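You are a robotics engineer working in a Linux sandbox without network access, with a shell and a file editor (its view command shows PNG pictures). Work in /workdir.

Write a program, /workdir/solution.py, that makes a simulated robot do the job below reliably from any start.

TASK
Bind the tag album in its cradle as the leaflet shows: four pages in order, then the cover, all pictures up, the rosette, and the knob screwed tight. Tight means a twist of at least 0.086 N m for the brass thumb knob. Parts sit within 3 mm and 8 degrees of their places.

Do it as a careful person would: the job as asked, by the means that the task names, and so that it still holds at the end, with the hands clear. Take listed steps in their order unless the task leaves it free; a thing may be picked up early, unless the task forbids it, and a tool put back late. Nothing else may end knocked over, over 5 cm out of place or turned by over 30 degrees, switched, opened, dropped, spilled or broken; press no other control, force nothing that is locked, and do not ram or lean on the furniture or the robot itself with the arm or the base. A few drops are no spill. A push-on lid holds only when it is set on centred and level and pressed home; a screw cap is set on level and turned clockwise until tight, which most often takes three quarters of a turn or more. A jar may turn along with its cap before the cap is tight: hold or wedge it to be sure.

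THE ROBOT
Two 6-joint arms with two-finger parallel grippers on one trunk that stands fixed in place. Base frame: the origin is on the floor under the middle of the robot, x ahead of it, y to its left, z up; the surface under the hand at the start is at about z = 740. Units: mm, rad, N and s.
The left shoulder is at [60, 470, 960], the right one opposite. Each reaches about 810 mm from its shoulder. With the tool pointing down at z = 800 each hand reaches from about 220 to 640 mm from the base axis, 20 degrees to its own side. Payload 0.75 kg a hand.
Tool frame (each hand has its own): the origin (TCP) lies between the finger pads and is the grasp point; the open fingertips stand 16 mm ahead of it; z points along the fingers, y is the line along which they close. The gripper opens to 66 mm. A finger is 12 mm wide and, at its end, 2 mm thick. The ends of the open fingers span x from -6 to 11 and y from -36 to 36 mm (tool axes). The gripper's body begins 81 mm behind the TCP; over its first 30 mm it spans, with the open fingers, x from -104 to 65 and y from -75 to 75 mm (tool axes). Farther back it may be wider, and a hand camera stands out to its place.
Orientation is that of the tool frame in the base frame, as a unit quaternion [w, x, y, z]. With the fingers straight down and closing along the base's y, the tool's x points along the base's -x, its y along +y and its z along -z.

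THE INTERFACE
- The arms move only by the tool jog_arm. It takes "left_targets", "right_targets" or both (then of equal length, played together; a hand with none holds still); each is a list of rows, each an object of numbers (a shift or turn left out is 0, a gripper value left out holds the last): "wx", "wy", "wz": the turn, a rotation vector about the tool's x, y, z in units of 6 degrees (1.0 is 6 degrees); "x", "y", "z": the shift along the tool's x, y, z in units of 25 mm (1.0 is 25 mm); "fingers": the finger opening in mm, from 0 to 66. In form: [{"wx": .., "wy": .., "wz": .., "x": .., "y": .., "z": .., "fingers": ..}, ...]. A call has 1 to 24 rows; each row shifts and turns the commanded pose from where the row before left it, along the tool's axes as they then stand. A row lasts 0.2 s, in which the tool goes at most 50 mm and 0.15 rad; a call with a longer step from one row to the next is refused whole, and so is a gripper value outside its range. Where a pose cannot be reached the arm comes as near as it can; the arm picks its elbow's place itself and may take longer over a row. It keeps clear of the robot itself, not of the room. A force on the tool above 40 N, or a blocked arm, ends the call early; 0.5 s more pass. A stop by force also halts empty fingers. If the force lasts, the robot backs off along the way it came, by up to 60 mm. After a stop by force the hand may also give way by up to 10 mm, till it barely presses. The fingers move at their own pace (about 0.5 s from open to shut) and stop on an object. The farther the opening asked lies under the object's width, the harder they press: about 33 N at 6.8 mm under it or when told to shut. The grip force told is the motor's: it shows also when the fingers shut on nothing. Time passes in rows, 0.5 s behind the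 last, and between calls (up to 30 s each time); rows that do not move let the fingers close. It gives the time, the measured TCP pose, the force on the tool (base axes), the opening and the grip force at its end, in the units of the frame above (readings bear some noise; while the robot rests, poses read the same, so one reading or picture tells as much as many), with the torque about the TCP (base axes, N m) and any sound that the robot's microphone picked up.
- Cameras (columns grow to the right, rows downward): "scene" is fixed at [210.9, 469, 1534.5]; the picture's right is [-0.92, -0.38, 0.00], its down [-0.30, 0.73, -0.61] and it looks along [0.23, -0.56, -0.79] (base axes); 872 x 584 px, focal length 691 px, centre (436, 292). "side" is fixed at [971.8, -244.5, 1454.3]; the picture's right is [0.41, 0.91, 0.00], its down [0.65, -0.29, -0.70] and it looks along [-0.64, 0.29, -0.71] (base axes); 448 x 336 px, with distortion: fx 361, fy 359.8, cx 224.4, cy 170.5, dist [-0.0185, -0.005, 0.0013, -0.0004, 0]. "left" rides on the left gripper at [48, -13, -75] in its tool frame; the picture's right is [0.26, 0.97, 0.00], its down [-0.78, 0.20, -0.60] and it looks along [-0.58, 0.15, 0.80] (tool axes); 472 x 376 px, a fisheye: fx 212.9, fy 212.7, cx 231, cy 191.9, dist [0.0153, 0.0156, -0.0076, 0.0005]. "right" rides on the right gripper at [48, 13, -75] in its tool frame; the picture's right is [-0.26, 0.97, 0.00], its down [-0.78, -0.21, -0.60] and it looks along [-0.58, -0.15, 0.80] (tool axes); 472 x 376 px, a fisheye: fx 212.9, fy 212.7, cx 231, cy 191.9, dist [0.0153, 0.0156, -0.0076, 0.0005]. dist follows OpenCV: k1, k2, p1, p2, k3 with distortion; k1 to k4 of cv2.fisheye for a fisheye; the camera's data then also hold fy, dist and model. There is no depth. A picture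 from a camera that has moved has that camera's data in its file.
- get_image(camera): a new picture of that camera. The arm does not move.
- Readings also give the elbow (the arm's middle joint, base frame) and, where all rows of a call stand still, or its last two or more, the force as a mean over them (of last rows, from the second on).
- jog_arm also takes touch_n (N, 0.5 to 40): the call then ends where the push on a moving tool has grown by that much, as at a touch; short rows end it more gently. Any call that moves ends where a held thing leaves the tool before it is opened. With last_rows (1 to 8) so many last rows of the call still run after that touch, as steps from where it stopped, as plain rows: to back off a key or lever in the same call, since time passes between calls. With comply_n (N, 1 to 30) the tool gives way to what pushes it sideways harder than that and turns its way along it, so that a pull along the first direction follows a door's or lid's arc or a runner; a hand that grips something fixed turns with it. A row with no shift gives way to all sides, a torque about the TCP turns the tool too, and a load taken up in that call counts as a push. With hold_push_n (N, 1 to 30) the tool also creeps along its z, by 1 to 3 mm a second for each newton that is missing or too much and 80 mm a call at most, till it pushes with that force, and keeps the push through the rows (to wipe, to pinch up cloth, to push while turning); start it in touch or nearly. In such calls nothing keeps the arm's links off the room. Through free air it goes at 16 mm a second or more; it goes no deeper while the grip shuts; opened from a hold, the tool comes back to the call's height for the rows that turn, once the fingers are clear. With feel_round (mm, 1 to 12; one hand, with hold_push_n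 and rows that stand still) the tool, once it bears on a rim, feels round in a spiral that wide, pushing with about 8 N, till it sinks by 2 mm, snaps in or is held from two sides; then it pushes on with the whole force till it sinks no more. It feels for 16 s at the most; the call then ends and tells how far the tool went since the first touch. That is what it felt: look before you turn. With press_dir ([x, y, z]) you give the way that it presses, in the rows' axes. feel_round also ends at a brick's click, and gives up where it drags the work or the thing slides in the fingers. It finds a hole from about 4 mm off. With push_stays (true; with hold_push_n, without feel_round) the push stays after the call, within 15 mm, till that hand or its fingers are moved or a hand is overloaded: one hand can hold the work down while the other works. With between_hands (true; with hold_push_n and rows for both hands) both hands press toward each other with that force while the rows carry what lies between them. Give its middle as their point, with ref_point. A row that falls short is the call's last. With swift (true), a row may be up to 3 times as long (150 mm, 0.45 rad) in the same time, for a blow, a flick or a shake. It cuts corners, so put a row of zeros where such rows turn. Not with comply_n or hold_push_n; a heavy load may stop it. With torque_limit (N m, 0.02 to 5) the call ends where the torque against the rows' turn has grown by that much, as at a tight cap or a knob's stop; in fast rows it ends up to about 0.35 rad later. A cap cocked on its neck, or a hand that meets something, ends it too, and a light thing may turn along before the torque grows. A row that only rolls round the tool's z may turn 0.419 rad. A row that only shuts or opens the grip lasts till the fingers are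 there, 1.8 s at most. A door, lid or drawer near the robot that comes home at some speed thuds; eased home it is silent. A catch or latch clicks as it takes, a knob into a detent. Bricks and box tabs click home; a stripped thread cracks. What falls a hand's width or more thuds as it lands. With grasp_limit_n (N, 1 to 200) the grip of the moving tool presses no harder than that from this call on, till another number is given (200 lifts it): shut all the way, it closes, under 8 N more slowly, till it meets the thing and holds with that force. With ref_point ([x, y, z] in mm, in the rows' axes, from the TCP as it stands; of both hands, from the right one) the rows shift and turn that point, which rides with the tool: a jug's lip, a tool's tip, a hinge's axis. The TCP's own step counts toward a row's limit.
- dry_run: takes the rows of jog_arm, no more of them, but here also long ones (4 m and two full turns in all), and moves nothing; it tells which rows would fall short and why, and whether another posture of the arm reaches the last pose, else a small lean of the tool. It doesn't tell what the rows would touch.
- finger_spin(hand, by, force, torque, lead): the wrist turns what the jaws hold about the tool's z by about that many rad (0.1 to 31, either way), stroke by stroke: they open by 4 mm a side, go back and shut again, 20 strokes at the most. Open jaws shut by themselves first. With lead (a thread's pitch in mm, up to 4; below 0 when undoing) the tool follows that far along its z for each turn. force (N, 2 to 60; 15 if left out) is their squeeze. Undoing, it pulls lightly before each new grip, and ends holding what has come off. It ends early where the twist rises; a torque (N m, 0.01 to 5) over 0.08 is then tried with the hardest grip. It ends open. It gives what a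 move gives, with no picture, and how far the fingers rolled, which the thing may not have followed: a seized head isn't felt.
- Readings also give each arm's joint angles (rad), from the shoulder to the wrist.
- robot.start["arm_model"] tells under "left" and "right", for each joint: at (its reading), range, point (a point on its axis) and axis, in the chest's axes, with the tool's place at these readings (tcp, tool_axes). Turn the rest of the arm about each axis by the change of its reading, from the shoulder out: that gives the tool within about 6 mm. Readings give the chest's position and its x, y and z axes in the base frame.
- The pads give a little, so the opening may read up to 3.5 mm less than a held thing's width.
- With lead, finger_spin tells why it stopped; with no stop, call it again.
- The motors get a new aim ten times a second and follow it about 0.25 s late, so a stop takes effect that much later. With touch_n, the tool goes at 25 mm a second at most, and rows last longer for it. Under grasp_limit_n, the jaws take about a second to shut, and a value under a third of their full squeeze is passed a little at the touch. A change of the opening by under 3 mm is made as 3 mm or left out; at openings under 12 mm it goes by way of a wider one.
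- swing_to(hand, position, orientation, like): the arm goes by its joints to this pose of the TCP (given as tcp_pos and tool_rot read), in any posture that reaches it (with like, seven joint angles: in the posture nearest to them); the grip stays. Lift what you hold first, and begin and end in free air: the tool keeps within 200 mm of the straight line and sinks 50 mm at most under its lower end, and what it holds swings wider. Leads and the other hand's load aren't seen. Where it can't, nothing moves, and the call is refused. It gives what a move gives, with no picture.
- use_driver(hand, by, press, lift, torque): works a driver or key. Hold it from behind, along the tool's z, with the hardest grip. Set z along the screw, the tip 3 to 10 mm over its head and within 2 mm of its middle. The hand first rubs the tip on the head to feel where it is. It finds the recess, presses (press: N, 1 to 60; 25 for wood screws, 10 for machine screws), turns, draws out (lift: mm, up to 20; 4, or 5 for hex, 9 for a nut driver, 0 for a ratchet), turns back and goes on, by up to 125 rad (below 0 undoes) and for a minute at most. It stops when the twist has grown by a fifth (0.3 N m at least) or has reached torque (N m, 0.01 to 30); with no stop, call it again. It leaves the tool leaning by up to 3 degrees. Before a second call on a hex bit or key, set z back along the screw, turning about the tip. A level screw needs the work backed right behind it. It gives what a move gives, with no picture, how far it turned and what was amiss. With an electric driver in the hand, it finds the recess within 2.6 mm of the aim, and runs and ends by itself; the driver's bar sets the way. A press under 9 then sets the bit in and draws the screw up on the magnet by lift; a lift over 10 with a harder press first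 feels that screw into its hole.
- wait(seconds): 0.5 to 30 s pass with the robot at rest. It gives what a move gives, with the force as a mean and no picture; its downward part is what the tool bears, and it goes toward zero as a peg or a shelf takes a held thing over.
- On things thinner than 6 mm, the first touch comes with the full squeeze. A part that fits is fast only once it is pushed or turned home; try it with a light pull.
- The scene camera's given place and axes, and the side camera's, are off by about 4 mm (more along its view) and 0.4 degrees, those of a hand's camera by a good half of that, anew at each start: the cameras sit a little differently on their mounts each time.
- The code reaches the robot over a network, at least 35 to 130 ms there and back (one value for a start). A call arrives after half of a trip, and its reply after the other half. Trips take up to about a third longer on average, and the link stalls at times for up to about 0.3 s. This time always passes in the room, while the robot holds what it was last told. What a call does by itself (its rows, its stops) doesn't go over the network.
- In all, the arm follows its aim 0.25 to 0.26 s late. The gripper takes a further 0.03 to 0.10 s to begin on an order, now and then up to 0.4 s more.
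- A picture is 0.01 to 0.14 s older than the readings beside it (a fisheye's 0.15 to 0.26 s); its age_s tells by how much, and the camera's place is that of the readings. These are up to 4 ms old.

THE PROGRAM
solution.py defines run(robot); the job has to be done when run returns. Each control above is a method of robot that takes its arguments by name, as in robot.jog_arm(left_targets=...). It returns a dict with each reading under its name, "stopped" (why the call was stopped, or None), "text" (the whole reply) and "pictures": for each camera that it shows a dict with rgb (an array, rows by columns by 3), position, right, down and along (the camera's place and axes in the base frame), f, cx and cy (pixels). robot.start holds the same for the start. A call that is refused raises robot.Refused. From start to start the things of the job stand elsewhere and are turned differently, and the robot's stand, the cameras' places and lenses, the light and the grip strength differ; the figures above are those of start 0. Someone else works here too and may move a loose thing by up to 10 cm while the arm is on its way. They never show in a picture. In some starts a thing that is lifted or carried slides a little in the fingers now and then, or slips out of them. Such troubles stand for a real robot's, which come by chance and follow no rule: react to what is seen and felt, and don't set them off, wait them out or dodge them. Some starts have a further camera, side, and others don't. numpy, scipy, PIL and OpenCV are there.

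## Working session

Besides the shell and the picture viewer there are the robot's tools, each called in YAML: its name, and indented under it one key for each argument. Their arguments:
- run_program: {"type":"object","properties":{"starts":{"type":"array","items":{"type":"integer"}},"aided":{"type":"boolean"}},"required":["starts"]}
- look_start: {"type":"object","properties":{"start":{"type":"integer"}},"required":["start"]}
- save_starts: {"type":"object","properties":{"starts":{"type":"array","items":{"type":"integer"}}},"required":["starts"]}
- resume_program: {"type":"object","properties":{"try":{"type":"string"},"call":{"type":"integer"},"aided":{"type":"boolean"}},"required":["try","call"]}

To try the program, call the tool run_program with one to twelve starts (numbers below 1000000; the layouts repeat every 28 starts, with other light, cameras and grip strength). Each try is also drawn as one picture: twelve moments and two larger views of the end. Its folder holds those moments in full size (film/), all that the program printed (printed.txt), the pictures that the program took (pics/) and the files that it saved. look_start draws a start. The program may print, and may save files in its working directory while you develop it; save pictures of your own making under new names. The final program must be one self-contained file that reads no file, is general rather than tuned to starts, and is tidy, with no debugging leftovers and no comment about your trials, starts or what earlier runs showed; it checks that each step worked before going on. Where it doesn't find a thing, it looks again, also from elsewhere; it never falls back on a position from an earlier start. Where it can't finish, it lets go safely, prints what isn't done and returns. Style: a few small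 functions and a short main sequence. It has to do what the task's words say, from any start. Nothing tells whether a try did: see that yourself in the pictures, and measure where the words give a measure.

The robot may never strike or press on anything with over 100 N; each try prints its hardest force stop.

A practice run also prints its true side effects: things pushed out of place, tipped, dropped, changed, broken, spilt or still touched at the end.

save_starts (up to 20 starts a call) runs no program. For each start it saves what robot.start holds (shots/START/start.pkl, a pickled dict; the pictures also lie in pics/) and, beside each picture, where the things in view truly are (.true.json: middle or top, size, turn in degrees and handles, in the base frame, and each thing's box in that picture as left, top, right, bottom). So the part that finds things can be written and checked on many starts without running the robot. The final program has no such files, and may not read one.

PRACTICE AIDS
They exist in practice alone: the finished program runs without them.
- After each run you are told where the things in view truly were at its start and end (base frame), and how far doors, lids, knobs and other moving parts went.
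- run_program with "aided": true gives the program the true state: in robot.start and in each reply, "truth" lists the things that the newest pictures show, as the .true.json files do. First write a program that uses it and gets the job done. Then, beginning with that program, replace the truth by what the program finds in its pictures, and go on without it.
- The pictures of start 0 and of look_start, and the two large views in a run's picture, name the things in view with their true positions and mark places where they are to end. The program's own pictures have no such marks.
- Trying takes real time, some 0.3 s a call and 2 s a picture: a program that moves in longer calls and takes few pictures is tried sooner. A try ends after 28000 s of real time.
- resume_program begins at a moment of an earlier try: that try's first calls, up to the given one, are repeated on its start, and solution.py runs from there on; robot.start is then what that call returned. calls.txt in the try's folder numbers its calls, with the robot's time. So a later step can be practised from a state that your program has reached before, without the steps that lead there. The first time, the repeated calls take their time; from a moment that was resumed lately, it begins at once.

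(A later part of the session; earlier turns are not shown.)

run_program:
  starts: [56,58,60,62,64,66,68,69,71,73,80,82]

```text
start 56: the program ran to its end; ended at 881 s after 600 calls; force stops 0; side effects: none; picture: runs/036_start56/film.png
truly, at the start (base frame, mm): pink tag page middle [389.0, -205.0, 759.0], turned -90.0 degrees; green tag page middle [564.0, 175.0, 759.0], turned -90.0 degrees; blue tag page middle [524.0, -205.0, 759.0], turned -90.0 degrees; yellow tag page middle [364.0, 175.0, 759.0], turned -90.0 degrees; album front cover middle [464.0, 175.0, 759.0], turned -90.0 degrees; rosette washer middle [394.0, -75.0, 759.0], turned -90.0 degrees; brass thumb knob middle [431.0, 32.0, 753.0], turned -152.0 degrees; album back cover middle [494.0, -15.0, 774.0], turned -90.0 degrees; album project board middle [464.0, -15.0, 762.0], turned -90.0 degrees
truly, at the end (base frame, mm): pink tag page middle [491.0, -11.0, 764.0], turned -89.0 degrees; green tag page middle [491.0, -11.0, 767.0], turned -89.0 degrees; blue tag page middle [491.0, -11.0, 769.0], turned -89.0 degrees; yellow tag page middle [491.0, -11.0, 772.0], turned -89.0 degrees; album front cover middle [491.0, -11.0, 774.0], turned -89.0 degrees; rosette washer middle [490.0, 33.0, 777.0], turned -91.0 degrees; brass thumb knob middle [491.0, 33.0, 783.0], turned 176.0 degrees

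start 58: the program ran to its end; ended at 1076 s after 714 calls; force stops 0; side effects: none; picture: runs/036_start58/film.png
truly, at the start (base frame, mm): pink tag page middle [389.0, -255.0, 759.0], turned -90.0 degrees; green tag page middle [564.0, 125.0, 759.0], turned -90.0 degrees; blue tag page middle [524.0, -255.0, 759.0], turned -90.0 degrees; yellow tag page middle [364.0, 125.0, 759.0], turned -90.0 degrees; album front cover middle [464.0, 125.0, 759.0], turned -90.0 degrees; rosette washer middle [394.0, -125.0, 759.0], turned -90.0 degrees; brass thumb knob middle [432.0, -113.0, 753.0], turned 163.0 degrees; album back cover middle [494.0, -65.0, 774.0], turned -90.0 degrees; album project board middle [464.0, -65.0, 762.0], turned -90.0 degrees
truly, at the end (base frame, mm): pink tag page middle [492.0, -61.0, 764.0], turned -90.0 degrees; green tag page middle [492.0, -61.0, 767.0], turned -90.0 degrees; blue tag page middle [492.0, -61.0, 769.0], turned -90.0 degrees; yellow tag page middle [492.0, -61.0, 772.0], turned -90.0 degrees; album front cover middle [492.0, -61.0, 774.0], turned -90.0 degrees; rosette washer middle [491.0, -17.0, 777.0], turned -93.0 degrees; brass thumb knob middle [492.0, -17.0, 783.0], turned -152.0 degrees; album back cover middle [492.0, -61.0, 774.0], turned -90.0 degrees; album project board middle [462.0, -62.0, 762.0], turned -90.0 degrees
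Trouble: that is not the blue page
Trouble: that is not the blue page
Trouble: the blue page is nowhere to be seen
Trouble: that is not the blue page
Trouble: the blue page is nowhere to be seen
Trouble: the blue page is nowhere to be seen

start 60: the program ran to its end; ended at 884 s after 597 calls; force stops 0; side effects: none; picture: runs/036_start60/film.png
truly, at the start (base frame, mm): pink tag page middle [439.0, -205.0, 759.0], turned -90.0 degrees; green tag page middle [614.0, 175.0, 759.0], turned -90.0 degrees; blue tag page middle [574.0, -205.0, 759.0], turned -90.0 degrees; yellow tag page middle [414.0, 175.0, 759.0], turned -90.0 degrees; album front cover middle [514.0, 175.0, 759.0], turned -90.0 degrees; rosette washer middle [444.0, -75.0, 759.0], turned -90.0 degrees; brass thumb knob middle [435.0, -17.0, 753.0], turned 78.0 degrees; album project board middle [514.0, -15.0, 762.0], turned -90.0 degrees; album back cover middle [544.0, -15.0, 774.0], turned -90.0 degrees
truly, at the end (base frame, mm): pink tag page middle [543.0, -11.0, 764.0], turned -92.0 degrees; green tag page middle [543.0, -11.0, 767.0], turned -91.0 degrees; blue tag page middle [543.0, -11.0, 769.0], turned -91.0 degrees; yellow tag page middle [543.0, -11.0, 772.0], turned -91.0 degrees; album front cover middle [543.0, -11.0, 774.0], turned -91.0 degrees; rosette washer middle [543.0, 34.0, 777.0], turned -93.0 degrees; brass thumb knob middle [544.0, 33.0, 783.0], turned 42.0 degrees

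start 62: the program ran to its end; ended at 794 s after 558 calls; force stops 0; side effects: none; picture: runs/036_start62/film.png
truly, at the start (base frame, mm): pink tag page middle [389.0, -305.0, 759.0], turned -90.0 degrees; green tag page middle [564.0, 75.0, 759.0], turned -90.0 degrees; blue tag page middle [524.0, -305.0, 759.0], turned -90.0 degrees; yellow tag page middle [364.0, 75.0, 759.0], turned -90.0 degrees; album front cover middle [464.0, 75.0, 759.0], turned -90.0 degrees; rosette washer middle [394.0, -175.0, 759.0], turned -90.0 degrees; brass thumb knob middle [424.0, -34.0, 753.0], turned -20.0 degrees; album back cover middle [494.0, -115.0, 774.0], turned -90.0 degrees; album project board middle [464.0, -115.0, 762.0], turned -90.0 degrees; album leaflet middle [791.0, -151.0, 873.0], turned -107.0 degrees
truly, at the end (base frame, mm): pink tag page middle [493.0, -113.0, 764.0], turned -89.0 degrees; green tag page middle [493.0, -113.0, 767.0], turned -89.0 degrees; blue tag page middle [493.0, -113.0, 769.0], turned -89.0 degrees; yellow tag page middle [493.0, -113.0, 772.0], turned -89.0 degrees; album front cover middle [493.0, -113.0, 774.0], turned -89.0 degrees; rosette washer middle [493.0, -68.0, 777.0], turned -84.0 degrees; brass thumb knob middle [493.0, -69.0, 783.0], turned -48.0 degrees; album back cover middle [493.0, -113.0, 774.0], turned -90.0 degrees; album project board middle [463.0, -113.0, 762.0], turned -90.0 degrees

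start 64: the program ran to its end; ended at 940 s after 619 calls; force stops 0; side effects: none; picture: runs/036_start64/film.png
truly, at the start (base frame, mm): pink tag page middle [389.0, -255.0, 759.0], turned -90.0 degrees; green tag page middle [564.0, 125.0, 759.0], turned -90.0 degrees; blue tag page middle [524.0, -255.0, 759.0], turned -90.0 degrees; yellow tag page middle [364.0, 125.0, 759.0], turned -90.0 degrees; album front cover middle [464.0, 125.0, 759.0], turned -90.0 degrees; rosette washer middle [394.0, -125.0, 759.0], turned -90.0 degrees; brass thumb knob middle [491.0, 21.0, 753.0], turned -40.0 degrees; album back cover middle [494.0, -65.0, 774.0], turned -90.0 degrees; album project board middle [464.0, -65.0, 762.0], turned -90.0 degrees
truly, at the end (base frame, mm): pink tag page middle [494.0, -64.0, 764.0], turned -89.0 degrees; green tag page middle [494.0, -64.0, 767.0], turned -89.0 degrees; blue tag page middle [494.0, -64.0, 769.0], turned -89.0 degrees; yellow tag page middle [494.0, -64.0, 772.0], turned -89.0 degrees; album front cover middle [494.0, -64.0, 774.0], turned -89.0 degrees; rosette washer middle [493.0, -20.0, 777.0], turned -92.0 degrees; brass thumb knob middle [494.0, -20.0, 783.0], turned -70.0 degrees; album back cover middle [494.0, -64.0, 774.0], turned -90.0 degrees; album project board middle [464.0, -64.0, 762.0], turned -90.0 degrees
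Trouble: stopped in row 7 (left hand): the held thing left the tool; the commanded pose is now the measured one

start 66: the program ran to its end; ended at 819 s after 542 calls; force stops 0; side effects: none; picture: runs/036_start66/film.png
truly, at the start (base frame, mm): pink tag page middle [339.0, -155.0, 759.0], turned -90.0 degrees; green tag page middle [514.0, 225.0, 759.0], turned -90.0 degrees; blue tag page middle [474.0, -155.0, 759.0], turned -90.0 degrees; yellow tag page middle [314.0, 225.0, 759.0], turned -90.0 degrees; album front cover middle [414.0, 225.0, 759.0], turned -90.0 degrees; rosette washer middle [344.0, -25.0, 759.0], turned -90.0 degrees; brass thumb knob middle [331.0, 20.0, 753.0], turned 150.0 degrees; album back cover middle [444.0, 35.0, 774.0], turned -90.0 degrees; album project board middle [414.0, 35.0, 762.0], turned -90.0 degrees; album leaflet middle [733.0, -64.0, 873.0], turned -89.0 degrees
truly, at the end (base frame, mm): pink tag page middle [443.0, 35.0, 764.0], turned -91.0 degrees; green tag page middle [443.0, 35.0, 767.0], turned -91.0 degrees; blue tag page middle [443.0, 35.0, 769.0], turned -91.0 degrees; yellow tag page middle [443.0, 35.0, 772.0], turned -91.0 degrees; album front cover middle [442.0, 35.0, 774.0], turned -91.0 degrees; rosette washer middle [443.0, 79.0, 777.0], turned -92.0 degrees; brass thumb knob middle [444.0, 79.0, 783.0], turned 126.0 degrees; album back cover middle [443.0, 35.0, 774.0], turned -91.0 degrees

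start 68: the program ran to its end; ended at 856 s after 601 calls; force stops 0; side effects: none; picture: runs/036_start68/film.png
truly, at the start (base frame, mm): pink tag page middle [389.0, -205.0, 759.0], turned -90.0 degrees; green tag page middle [564.0, 175.0, 759.0], turned -90.0 degrees; blue tag page middle [524.0, -205.0, 759.0], turned -90.0 degrees; yellow tag page middle [364.0, 175.0, 759.0], turned -90.0 degrees; album front cover middle [464.0, 175.0, 759.0], turned -90.0 degrees; rosette washer middle [394.0, -75.0, 759.0], turned -90.0 degrees; brass thumb knob middle [389.0, -31.0, 753.0], turned 31.0 degrees; album back cover middle [494.0, -15.0, 774.0], turned -90.0 degrees; album project board middle [464.0, -15.0, 762.0], turned -90.0 degrees
truly, at the end (base frame, mm): pink tag page middle [490.0, -8.0, 764.0], turned -91.0 degrees; green tag page middle [490.0, -8.0, 767.0], turned -91.0 degrees; blue tag page middle [490.0, -8.0, 769.0], turned -91.0 degrees; yellow tag page middle [490.0, -8.0, 772.0], turned -90.0 degrees; album front cover middle [490.0, -8.0, 774.0], turned -91.0 degrees; rosette washer middle [491.0, 36.0, 777.0], turned -94.0 degrees; brass thumb knob middle [490.0, 36.0, 783.0], turned -3.0 degrees

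start 69: the program ran to its end; ended at 764 s after 509 calls; force stops 0; side effects: none; picture: runs/036_start69/film.png
truly, at the start (base frame, mm): pink tag page middle [339.0, -205.0, 759.0], turned -90.0 degrees; green tag page middle [514.0, 175.0, 759.0], turned -90.0 degrees; blue tag page middle [474.0, -205.0, 759.0], turned -90.0 degrees; yellow tag page middle [314.0, 175.0, 759.0], turned -90.0 degrees; album front cover middle [414.0, 175.0, 759.0], turned -90.0 degrees; rosette washer middle [344.0, -75.0, 759.0], turned -90.0 degrees; brass thumb knob middle [425.0, 79.0, 753.0], turned 99.0 degrees; album back cover middle [444.0, -15.0, 774.0], turned -90.0 degrees; album project board middle [414.0, -15.0, 762.0], turned -90.0 degrees
truly, at the end (base frame, mm): pink tag page middle [442.0, -16.0, 764.0], turned -90.0 degrees; green tag page middle [442.0, -16.0, 767.0], turned -90.0 degrees; blue tag page middle [442.0, -16.0, 769.0], turned -90.0 degrees; yellow tag page middle [442.0, -16.0, 772.0], turned -90.0 degrees; album front cover middle [395.0, 26.0, 763.0], turned -95.0 degrees; rosette washer middle [343.0, -76.0, 759.0], turned -90.0 degrees; brass thumb knob middle [423.0, 78.0, 753.0], turned 99.0 degrees
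Trouble: stopped in row 7 (left hand): the held thing left the tool; the commanded pose is now the measured one
Trouble: the front cover is not where it was expected
Trouble: stopped in row 6 (left hand): the held thing left the tool; the commanded pose is now the measured one
Trouble: no hand reaches the front cover
Trouble: no hand reaches the front cover
Trouble: no hand reaches the front cover
Trouble: no hand reaches the front cover
Trouble: no hand reaches the front cover
Trouble: no hand reaches the front cover
Trouble: no hand reaches the front cover
Trouble: no hand reaches the front cover
Trouble: no hand reaches the front cover
Not done: binding in the front cover
Not done: binding in the rosette
Not done: binding in the knob

start 71: the program ran to its end; ended at 854 s after 526 calls; force stops 1, the hardest at 40 N; side effects: none; picture: runs/036_start71/film.png
truly, at the start (base frame, mm): pink tag page middle [389.0, -205.0, 759.0], turned -90.0 degrees; green tag page middle [564.0, 175.0, 759.0], turned -90.0 degrees; blue tag page middle [524.0, -205.0, 759.0], turned -90.0 degrees; yellow tag page middle [364.0, 175.0, 759.0], turned -90.0 degrees; album front cover middle [464.0, 175.0, 759.0], turned -90.0 degrees; rosette washer middle [394.0, -75.0, 759.0], turned -90.0 degrees; brass thumb knob middle [369.0, 27.0, 753.0], turned -80.0 degrees; album back cover middle [494.0, -15.0, 774.0], turned -90.0 degrees; album project board middle [464.0, -15.0, 762.0], turned -90.0 degrees
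truly, at the end (base frame, mm): pink tag page middle [416.0, -13.0, 777.0], turned -94.0 degrees; green tag page middle [508.0, 206.0, 759.0], turned -93.0 degrees; blue tag page middle [454.0, -172.0, 759.0], turned -92.0 degrees; yellow tag page middle [308.0, 214.0, 759.0], turned -93.0 degrees; album front cover middle [408.0, 210.0, 759.0], turned -92.0 degrees; rosette washer middle [329.0, -37.0, 759.0], turned -92.0 degrees; brass thumb knob middle [307.0, 65.0, 753.0], turned -83.0 degrees
Trouble: stopped in row 10 (right hand): the held thing left the tool; the commanded pose is now the measured one
Trouble: stopped in row 2 (right hand): the force on the tool passed its limit at 40 N (the readings are from after the stop); the commanded pose is now the measured one
Trouble: the fingers missed the pink page
Trouble: the fingers missed the pink page
Trouble: the fingers missed the pink page
Trouble: the fingers missed the pink page
Trouble: the fingers missed the pink page
Trouble: the fingers missed the pink page
Trouble: the fingers missed the pink page
Trouble: the fingers missed the pink page
Trouble: the fingers missed the pink page
Trouble: the fingers missed the pink page
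Not done: binding in the pink page
Not done: binding in the green page
Not done: binding in the blue page
Not done: binding in the yellow page
Not done: binding in the front cover
Not done: binding in the rosette
Not done: binding in the knob
Trouble: the fingers do not hold the cradle's pin
Trouble: the fingers do not hold the cradle's pin
Trouble: the fingers do not hold the cradle's pin
Trouble: the fingers do not hold the cradle's pin
Trouble: the fingers do not hold the cradle's pin
Trouble: the fingers do not hold the cradle's pin
Trouble: the fingers do not hold the cradle's pin
Trouble: the fingers do not hold the cradle's pin
Trouble: the fingers do not hold the cradle's pin
Trouble: the fingers do not hold the cradle's pin
Trouble: the fingers do not hold the cradle's pin
Trouble: the fingers do not hold the cradle's pin
Not done: sliding the board back

start 73: the program ran to its end; ended at 967 s after 655 calls; force stops 0; side effects: none; picture: runs/036_start73/film.png
truly, at the start (base frame, mm): pink tag page middle [339.0, -155.0, 759.0], turned -90.0 degrees; green tag page middle [514.0, 225.0, 759.0], turned -90.0 degrees; blue tag page middle [474.0, -155.0, 759.0], turned -90.0 degrees; yellow tag page middle [314.0, 225.0, 759.0], turned -90.0 degrees; album front cover middle [414.0, 225.0, 759.0], turned -90.0 degrees; rosette washer middle [344.0, -25.0, 759.0], turned -90.0 degrees; brass thumb knob middle [387.0, 54.0, 753.0], turned 45.0 degrees; album back cover middle [444.0, 35.0, 774.0], turned -90.0 degrees; album project board middle [414.0, 35.0, 762.0], turned -90.0 degrees
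truly, at the end (base frame, mm): pink tag page middle [444.0, 37.0, 764.0], turned -90.0 degrees; green tag page middle [444.0, 37.0, 767.0], turned -90.0 degrees; blue tag page middle [444.0, 37.0, 769.0], turned -91.0 degrees; yellow tag page middle [444.0, 37.0, 772.0], turned -91.0 degrees; album front cover middle [444.0, 37.0, 774.0], turned -91.0 degrees; rosette washer middle [444.0, 82.0, 777.0], turned -93.0 degrees; brass thumb knob middle [445.0, 81.0, 783.0], turned 84.0 degrees; album back cover middle [444.0, 37.0, 774.0], turned -91.0 degrees; album project board middle [414.0, 37.0, 762.0], turned -90.0 degrees
Trouble: stopped in row 6 (left hand): the held thing left the tool; the commanded pose is now the measured one

start 80: the program ran to its end; ended at 908 s after 633 calls; force stops 0; side effects: none; picture: runs/036_start80/film.png
truly, at the start (base frame, mm): pink tag page middle [339.0, -255.0, 759.0], turned -90.0 degrees; green tag page middle [514.0, 125.0, 759.0], turned -90.0 degrees; blue tag page middle [474.0, -255.0, 759.0], turned -90.0 degrees; yellow tag page middle [314.0, 125.0, 759.0], turned -90.0 degrees; album front cover middle [414.0, 125.0, 759.0], turned -90.0 degrees; rosette washer middle [344.0, -125.0, 759.0], turned -90.0 degrees; brass thumb knob middle [391.0, -90.0, 753.0], turned -54.0 degrees; album back cover middle [444.0, -65.0, 774.0], turned -90.0 degrees; album project board middle [414.0, -65.0, 762.0], turned -90.0 degrees
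truly, at the end (base frame, mm): pink tag page middle [439.0, -60.0, 764.0], turned -89.0 degrees; green tag page middle [439.0, -60.0, 767.0], turned -89.0 degrees; blue tag page middle [439.0, -60.0, 769.0], turned -89.0 degrees; yellow tag page middle [439.0, -60.0, 772.0], turned -89.0 degrees; album front cover middle [439.0, -60.0, 774.0], turned -89.0 degrees; rosette washer middle [438.0, -15.0, 777.0], turned -91.0 degrees; brass thumb knob middle [439.0, -16.0, 783.0], turned -82.0 degrees; album back cover middle [439.0, -60.0, 774.0], turned -90.0 degrees; album project board middle [410.0, -60.0, 762.0], turned -90.0 degrees

start 82: the program ran to its end; ended at 877 s after 604 calls; force stops 0; side effects: none; picture: runs/036_start82/film.png
truly, at the start (base frame, mm): pink tag page middle [389.0, -255.0, 759.0], turned -90.0 degrees; green tag page middle [564.0, 125.0, 759.0], turned -90.0 degrees; blue tag page middle [524.0, -255.0, 759.0], turned -90.0 degrees; yellow tag page middle [364.0, 125.0, 759.0], turned -90.0 degrees; album front cover middle [464.0, 125.0, 759.0], turned -90.0 degrees; rosette washer middle [394.0, -125.0, 759.0], turned -90.0 degrees; brass thumb knob middle [432.0, -105.0, 753.0], turned -116.0 degrees; album back cover middle [494.0, -65.0, 774.0], turned -90.0 degrees; album project board middle [464.0, -65.0, 762.0], turned -90.0 degrees
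truly, at the end (base frame, mm): pink tag page middle [489.0, -59.0, 764.0], turned -90.0 degrees; green tag page middle [489.0, -59.0, 767.0], turned -90.0 degrees; blue tag page middle [489.0, -59.0, 769.0], turned -90.0 degrees; yellow tag page middle [489.0, -59.0, 772.0], turned -90.0 degrees; album front cover middle [489.0, -59.0, 774.0], turned -90.0 degrees; rosette washer middle [488.0, -15.0, 777.0], turned -91.0 degrees; brass thumb knob middle [489.0, -15.0, 783.0], turned -145.0 degrees; album project board middle [458.0, -60.0, 762.0], turned -90.0 degrees; album back cover middle [489.0, -59.0, 774.0], turned -90.0 degrees
```

```bash
cd /workdir; for r in 69 71 58; do echo $r; ls runs/036_start$r/pics/*.png | sed 's/.*\///;s/.png//;s/_left/L/;s/_right/R/;s/_scene/SC/;s/_side/SD/' | tr '\n' ' '; echo; done
cat > mont.py <<'E'
import sys,glob,cv2,numpy as np
ims=[]
for a in sys.argv[2:]:
    r,n=a.split(':'); f=glob.glob(f'runs/{r}/pics/{int(n):03d}_*.png')[0]
    im=cv2.resize(cv2.imread(f),(472,376),interpolation=cv2.INTER_AREA); cv2.putText(im,r[-2:]+' '+f.split('/')[-1],(5,20),0,.6,(0,255,255),2); ims.append(im)
c=int(sys.argv[1])
while len(ims)%c: ims.append(ims[0]*0)
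cv2.imwrite('v/a.png',np.vstack([np.hstack(ims[i:i+c]) for i in range(0,len(ims),c)]))
E
```

```text
69
000L 000R 000SC 000SD 004SC 005SD 009R 012R 016R 019R 031R 035R 040SC 041SD 044L 048L 053R 057R 060SC 061SD 065R 069R 080R 084R 093R 102R 116L 118SC 119SD 122L 127L 137L 140L 147L 163L 167L 174L 188L 201L 203SC 204SD 207R 211R 221R 224R 234R 247R 260L 262SC 265L 269L 278L 281L 288L 301L 310L 312SC 313SD 316L 320L 329L 333L 335SD 338L 342L 345L 348L 351L 355L 373L 378L 382R 386L 391R 395L 399L 402L 406R 411L 415R 417SC 418SD 421L 424L 428R 433L 435SC 436SD 439L 442L 446R 451L 453SD 456L 459L 463R 468L 471L 474L 478R 483L 487R 491L 494L 499R 503L 506L 509L 513R 518L 522R 524SC 525SD 528L 531L 535R 538R 541R 552R 555R 
71
000L 000R 000SC 000SD 004SC 007R 011R 015R 018R 029R 033R 036R 042SC 045L 049L 055R 058R 061SC 064R 069R 079R 085L 088SD 091R 096R 114L 118L 121L 126R 131R 146L 151R 154R 158R 173L 177L 181R 186R 200L 205R 209L 214R 218R 233L 235SC 236SD 239R 243R 257L 260SD 263R 267R 281L 284L 288L 292R 296R 310L 314R 319L 323R 327R 343L 346L 351R 355R 369L 373R 377L 382R 386R 402R 405R 418R 421R 434R 437R 448R 451R 464R 467R 478R 481R 493R 496R 507R 511R 522R 525R 536R 540R 552R 555R 566R 570R 
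58
000L 000R 000SC 000SD 004SC 007R 011R 014R 018R 030R 033R 037R 040R 046SC 049L 053L 059R 062R 065SC 068R 073R 083R 086R 096R 108R 123L 125SC 128L 133L 142L 145L 153L 163L 176L 179SC 182R 184SD 188L 192R 197L 201R 204SC 207L 210L 215R 219L 224R 226SC 227SD 230R 234L 239R 241SC 244R 248L 253R 255SC 256SD 259L 263R 267R 269SC 270SD 273L 277R 282L 284SC 287R 291R 299R 303R 309R 319R 332L 357L 360SC 361SD 364L 368L 377L 380L 388L 401L 410L 436L 438SC 439SD 442L 446L 455L 458L 467L 480L 488L 490SC 493L 496L 500L 510L 513L 522L 536L 541L 544L 546SC 547SD 550L 553L 557L 565L 568L 575L 590L 595L 598L 601L 643L 733L 736L 739L 743R 746R 755R 758R 761R 764R 
```

```bash
cd /workdir; A=036_start69; B=036_start71; python3 mont.py 4 $A:333 $A:338 $A:345 $A:348 $A:351 $A:355 $A:373 $A:378 $A:382 $A:402 $A:406 $A:535; cp v/a.png v/b.png; python3 mont.py 4 $B:79 $B:85 $B:88 $B:91 $B:96 $B:114 $B:121 $B:126 $B:131 $B:158 $B:369 $B:405
```

```text
(no output)
```

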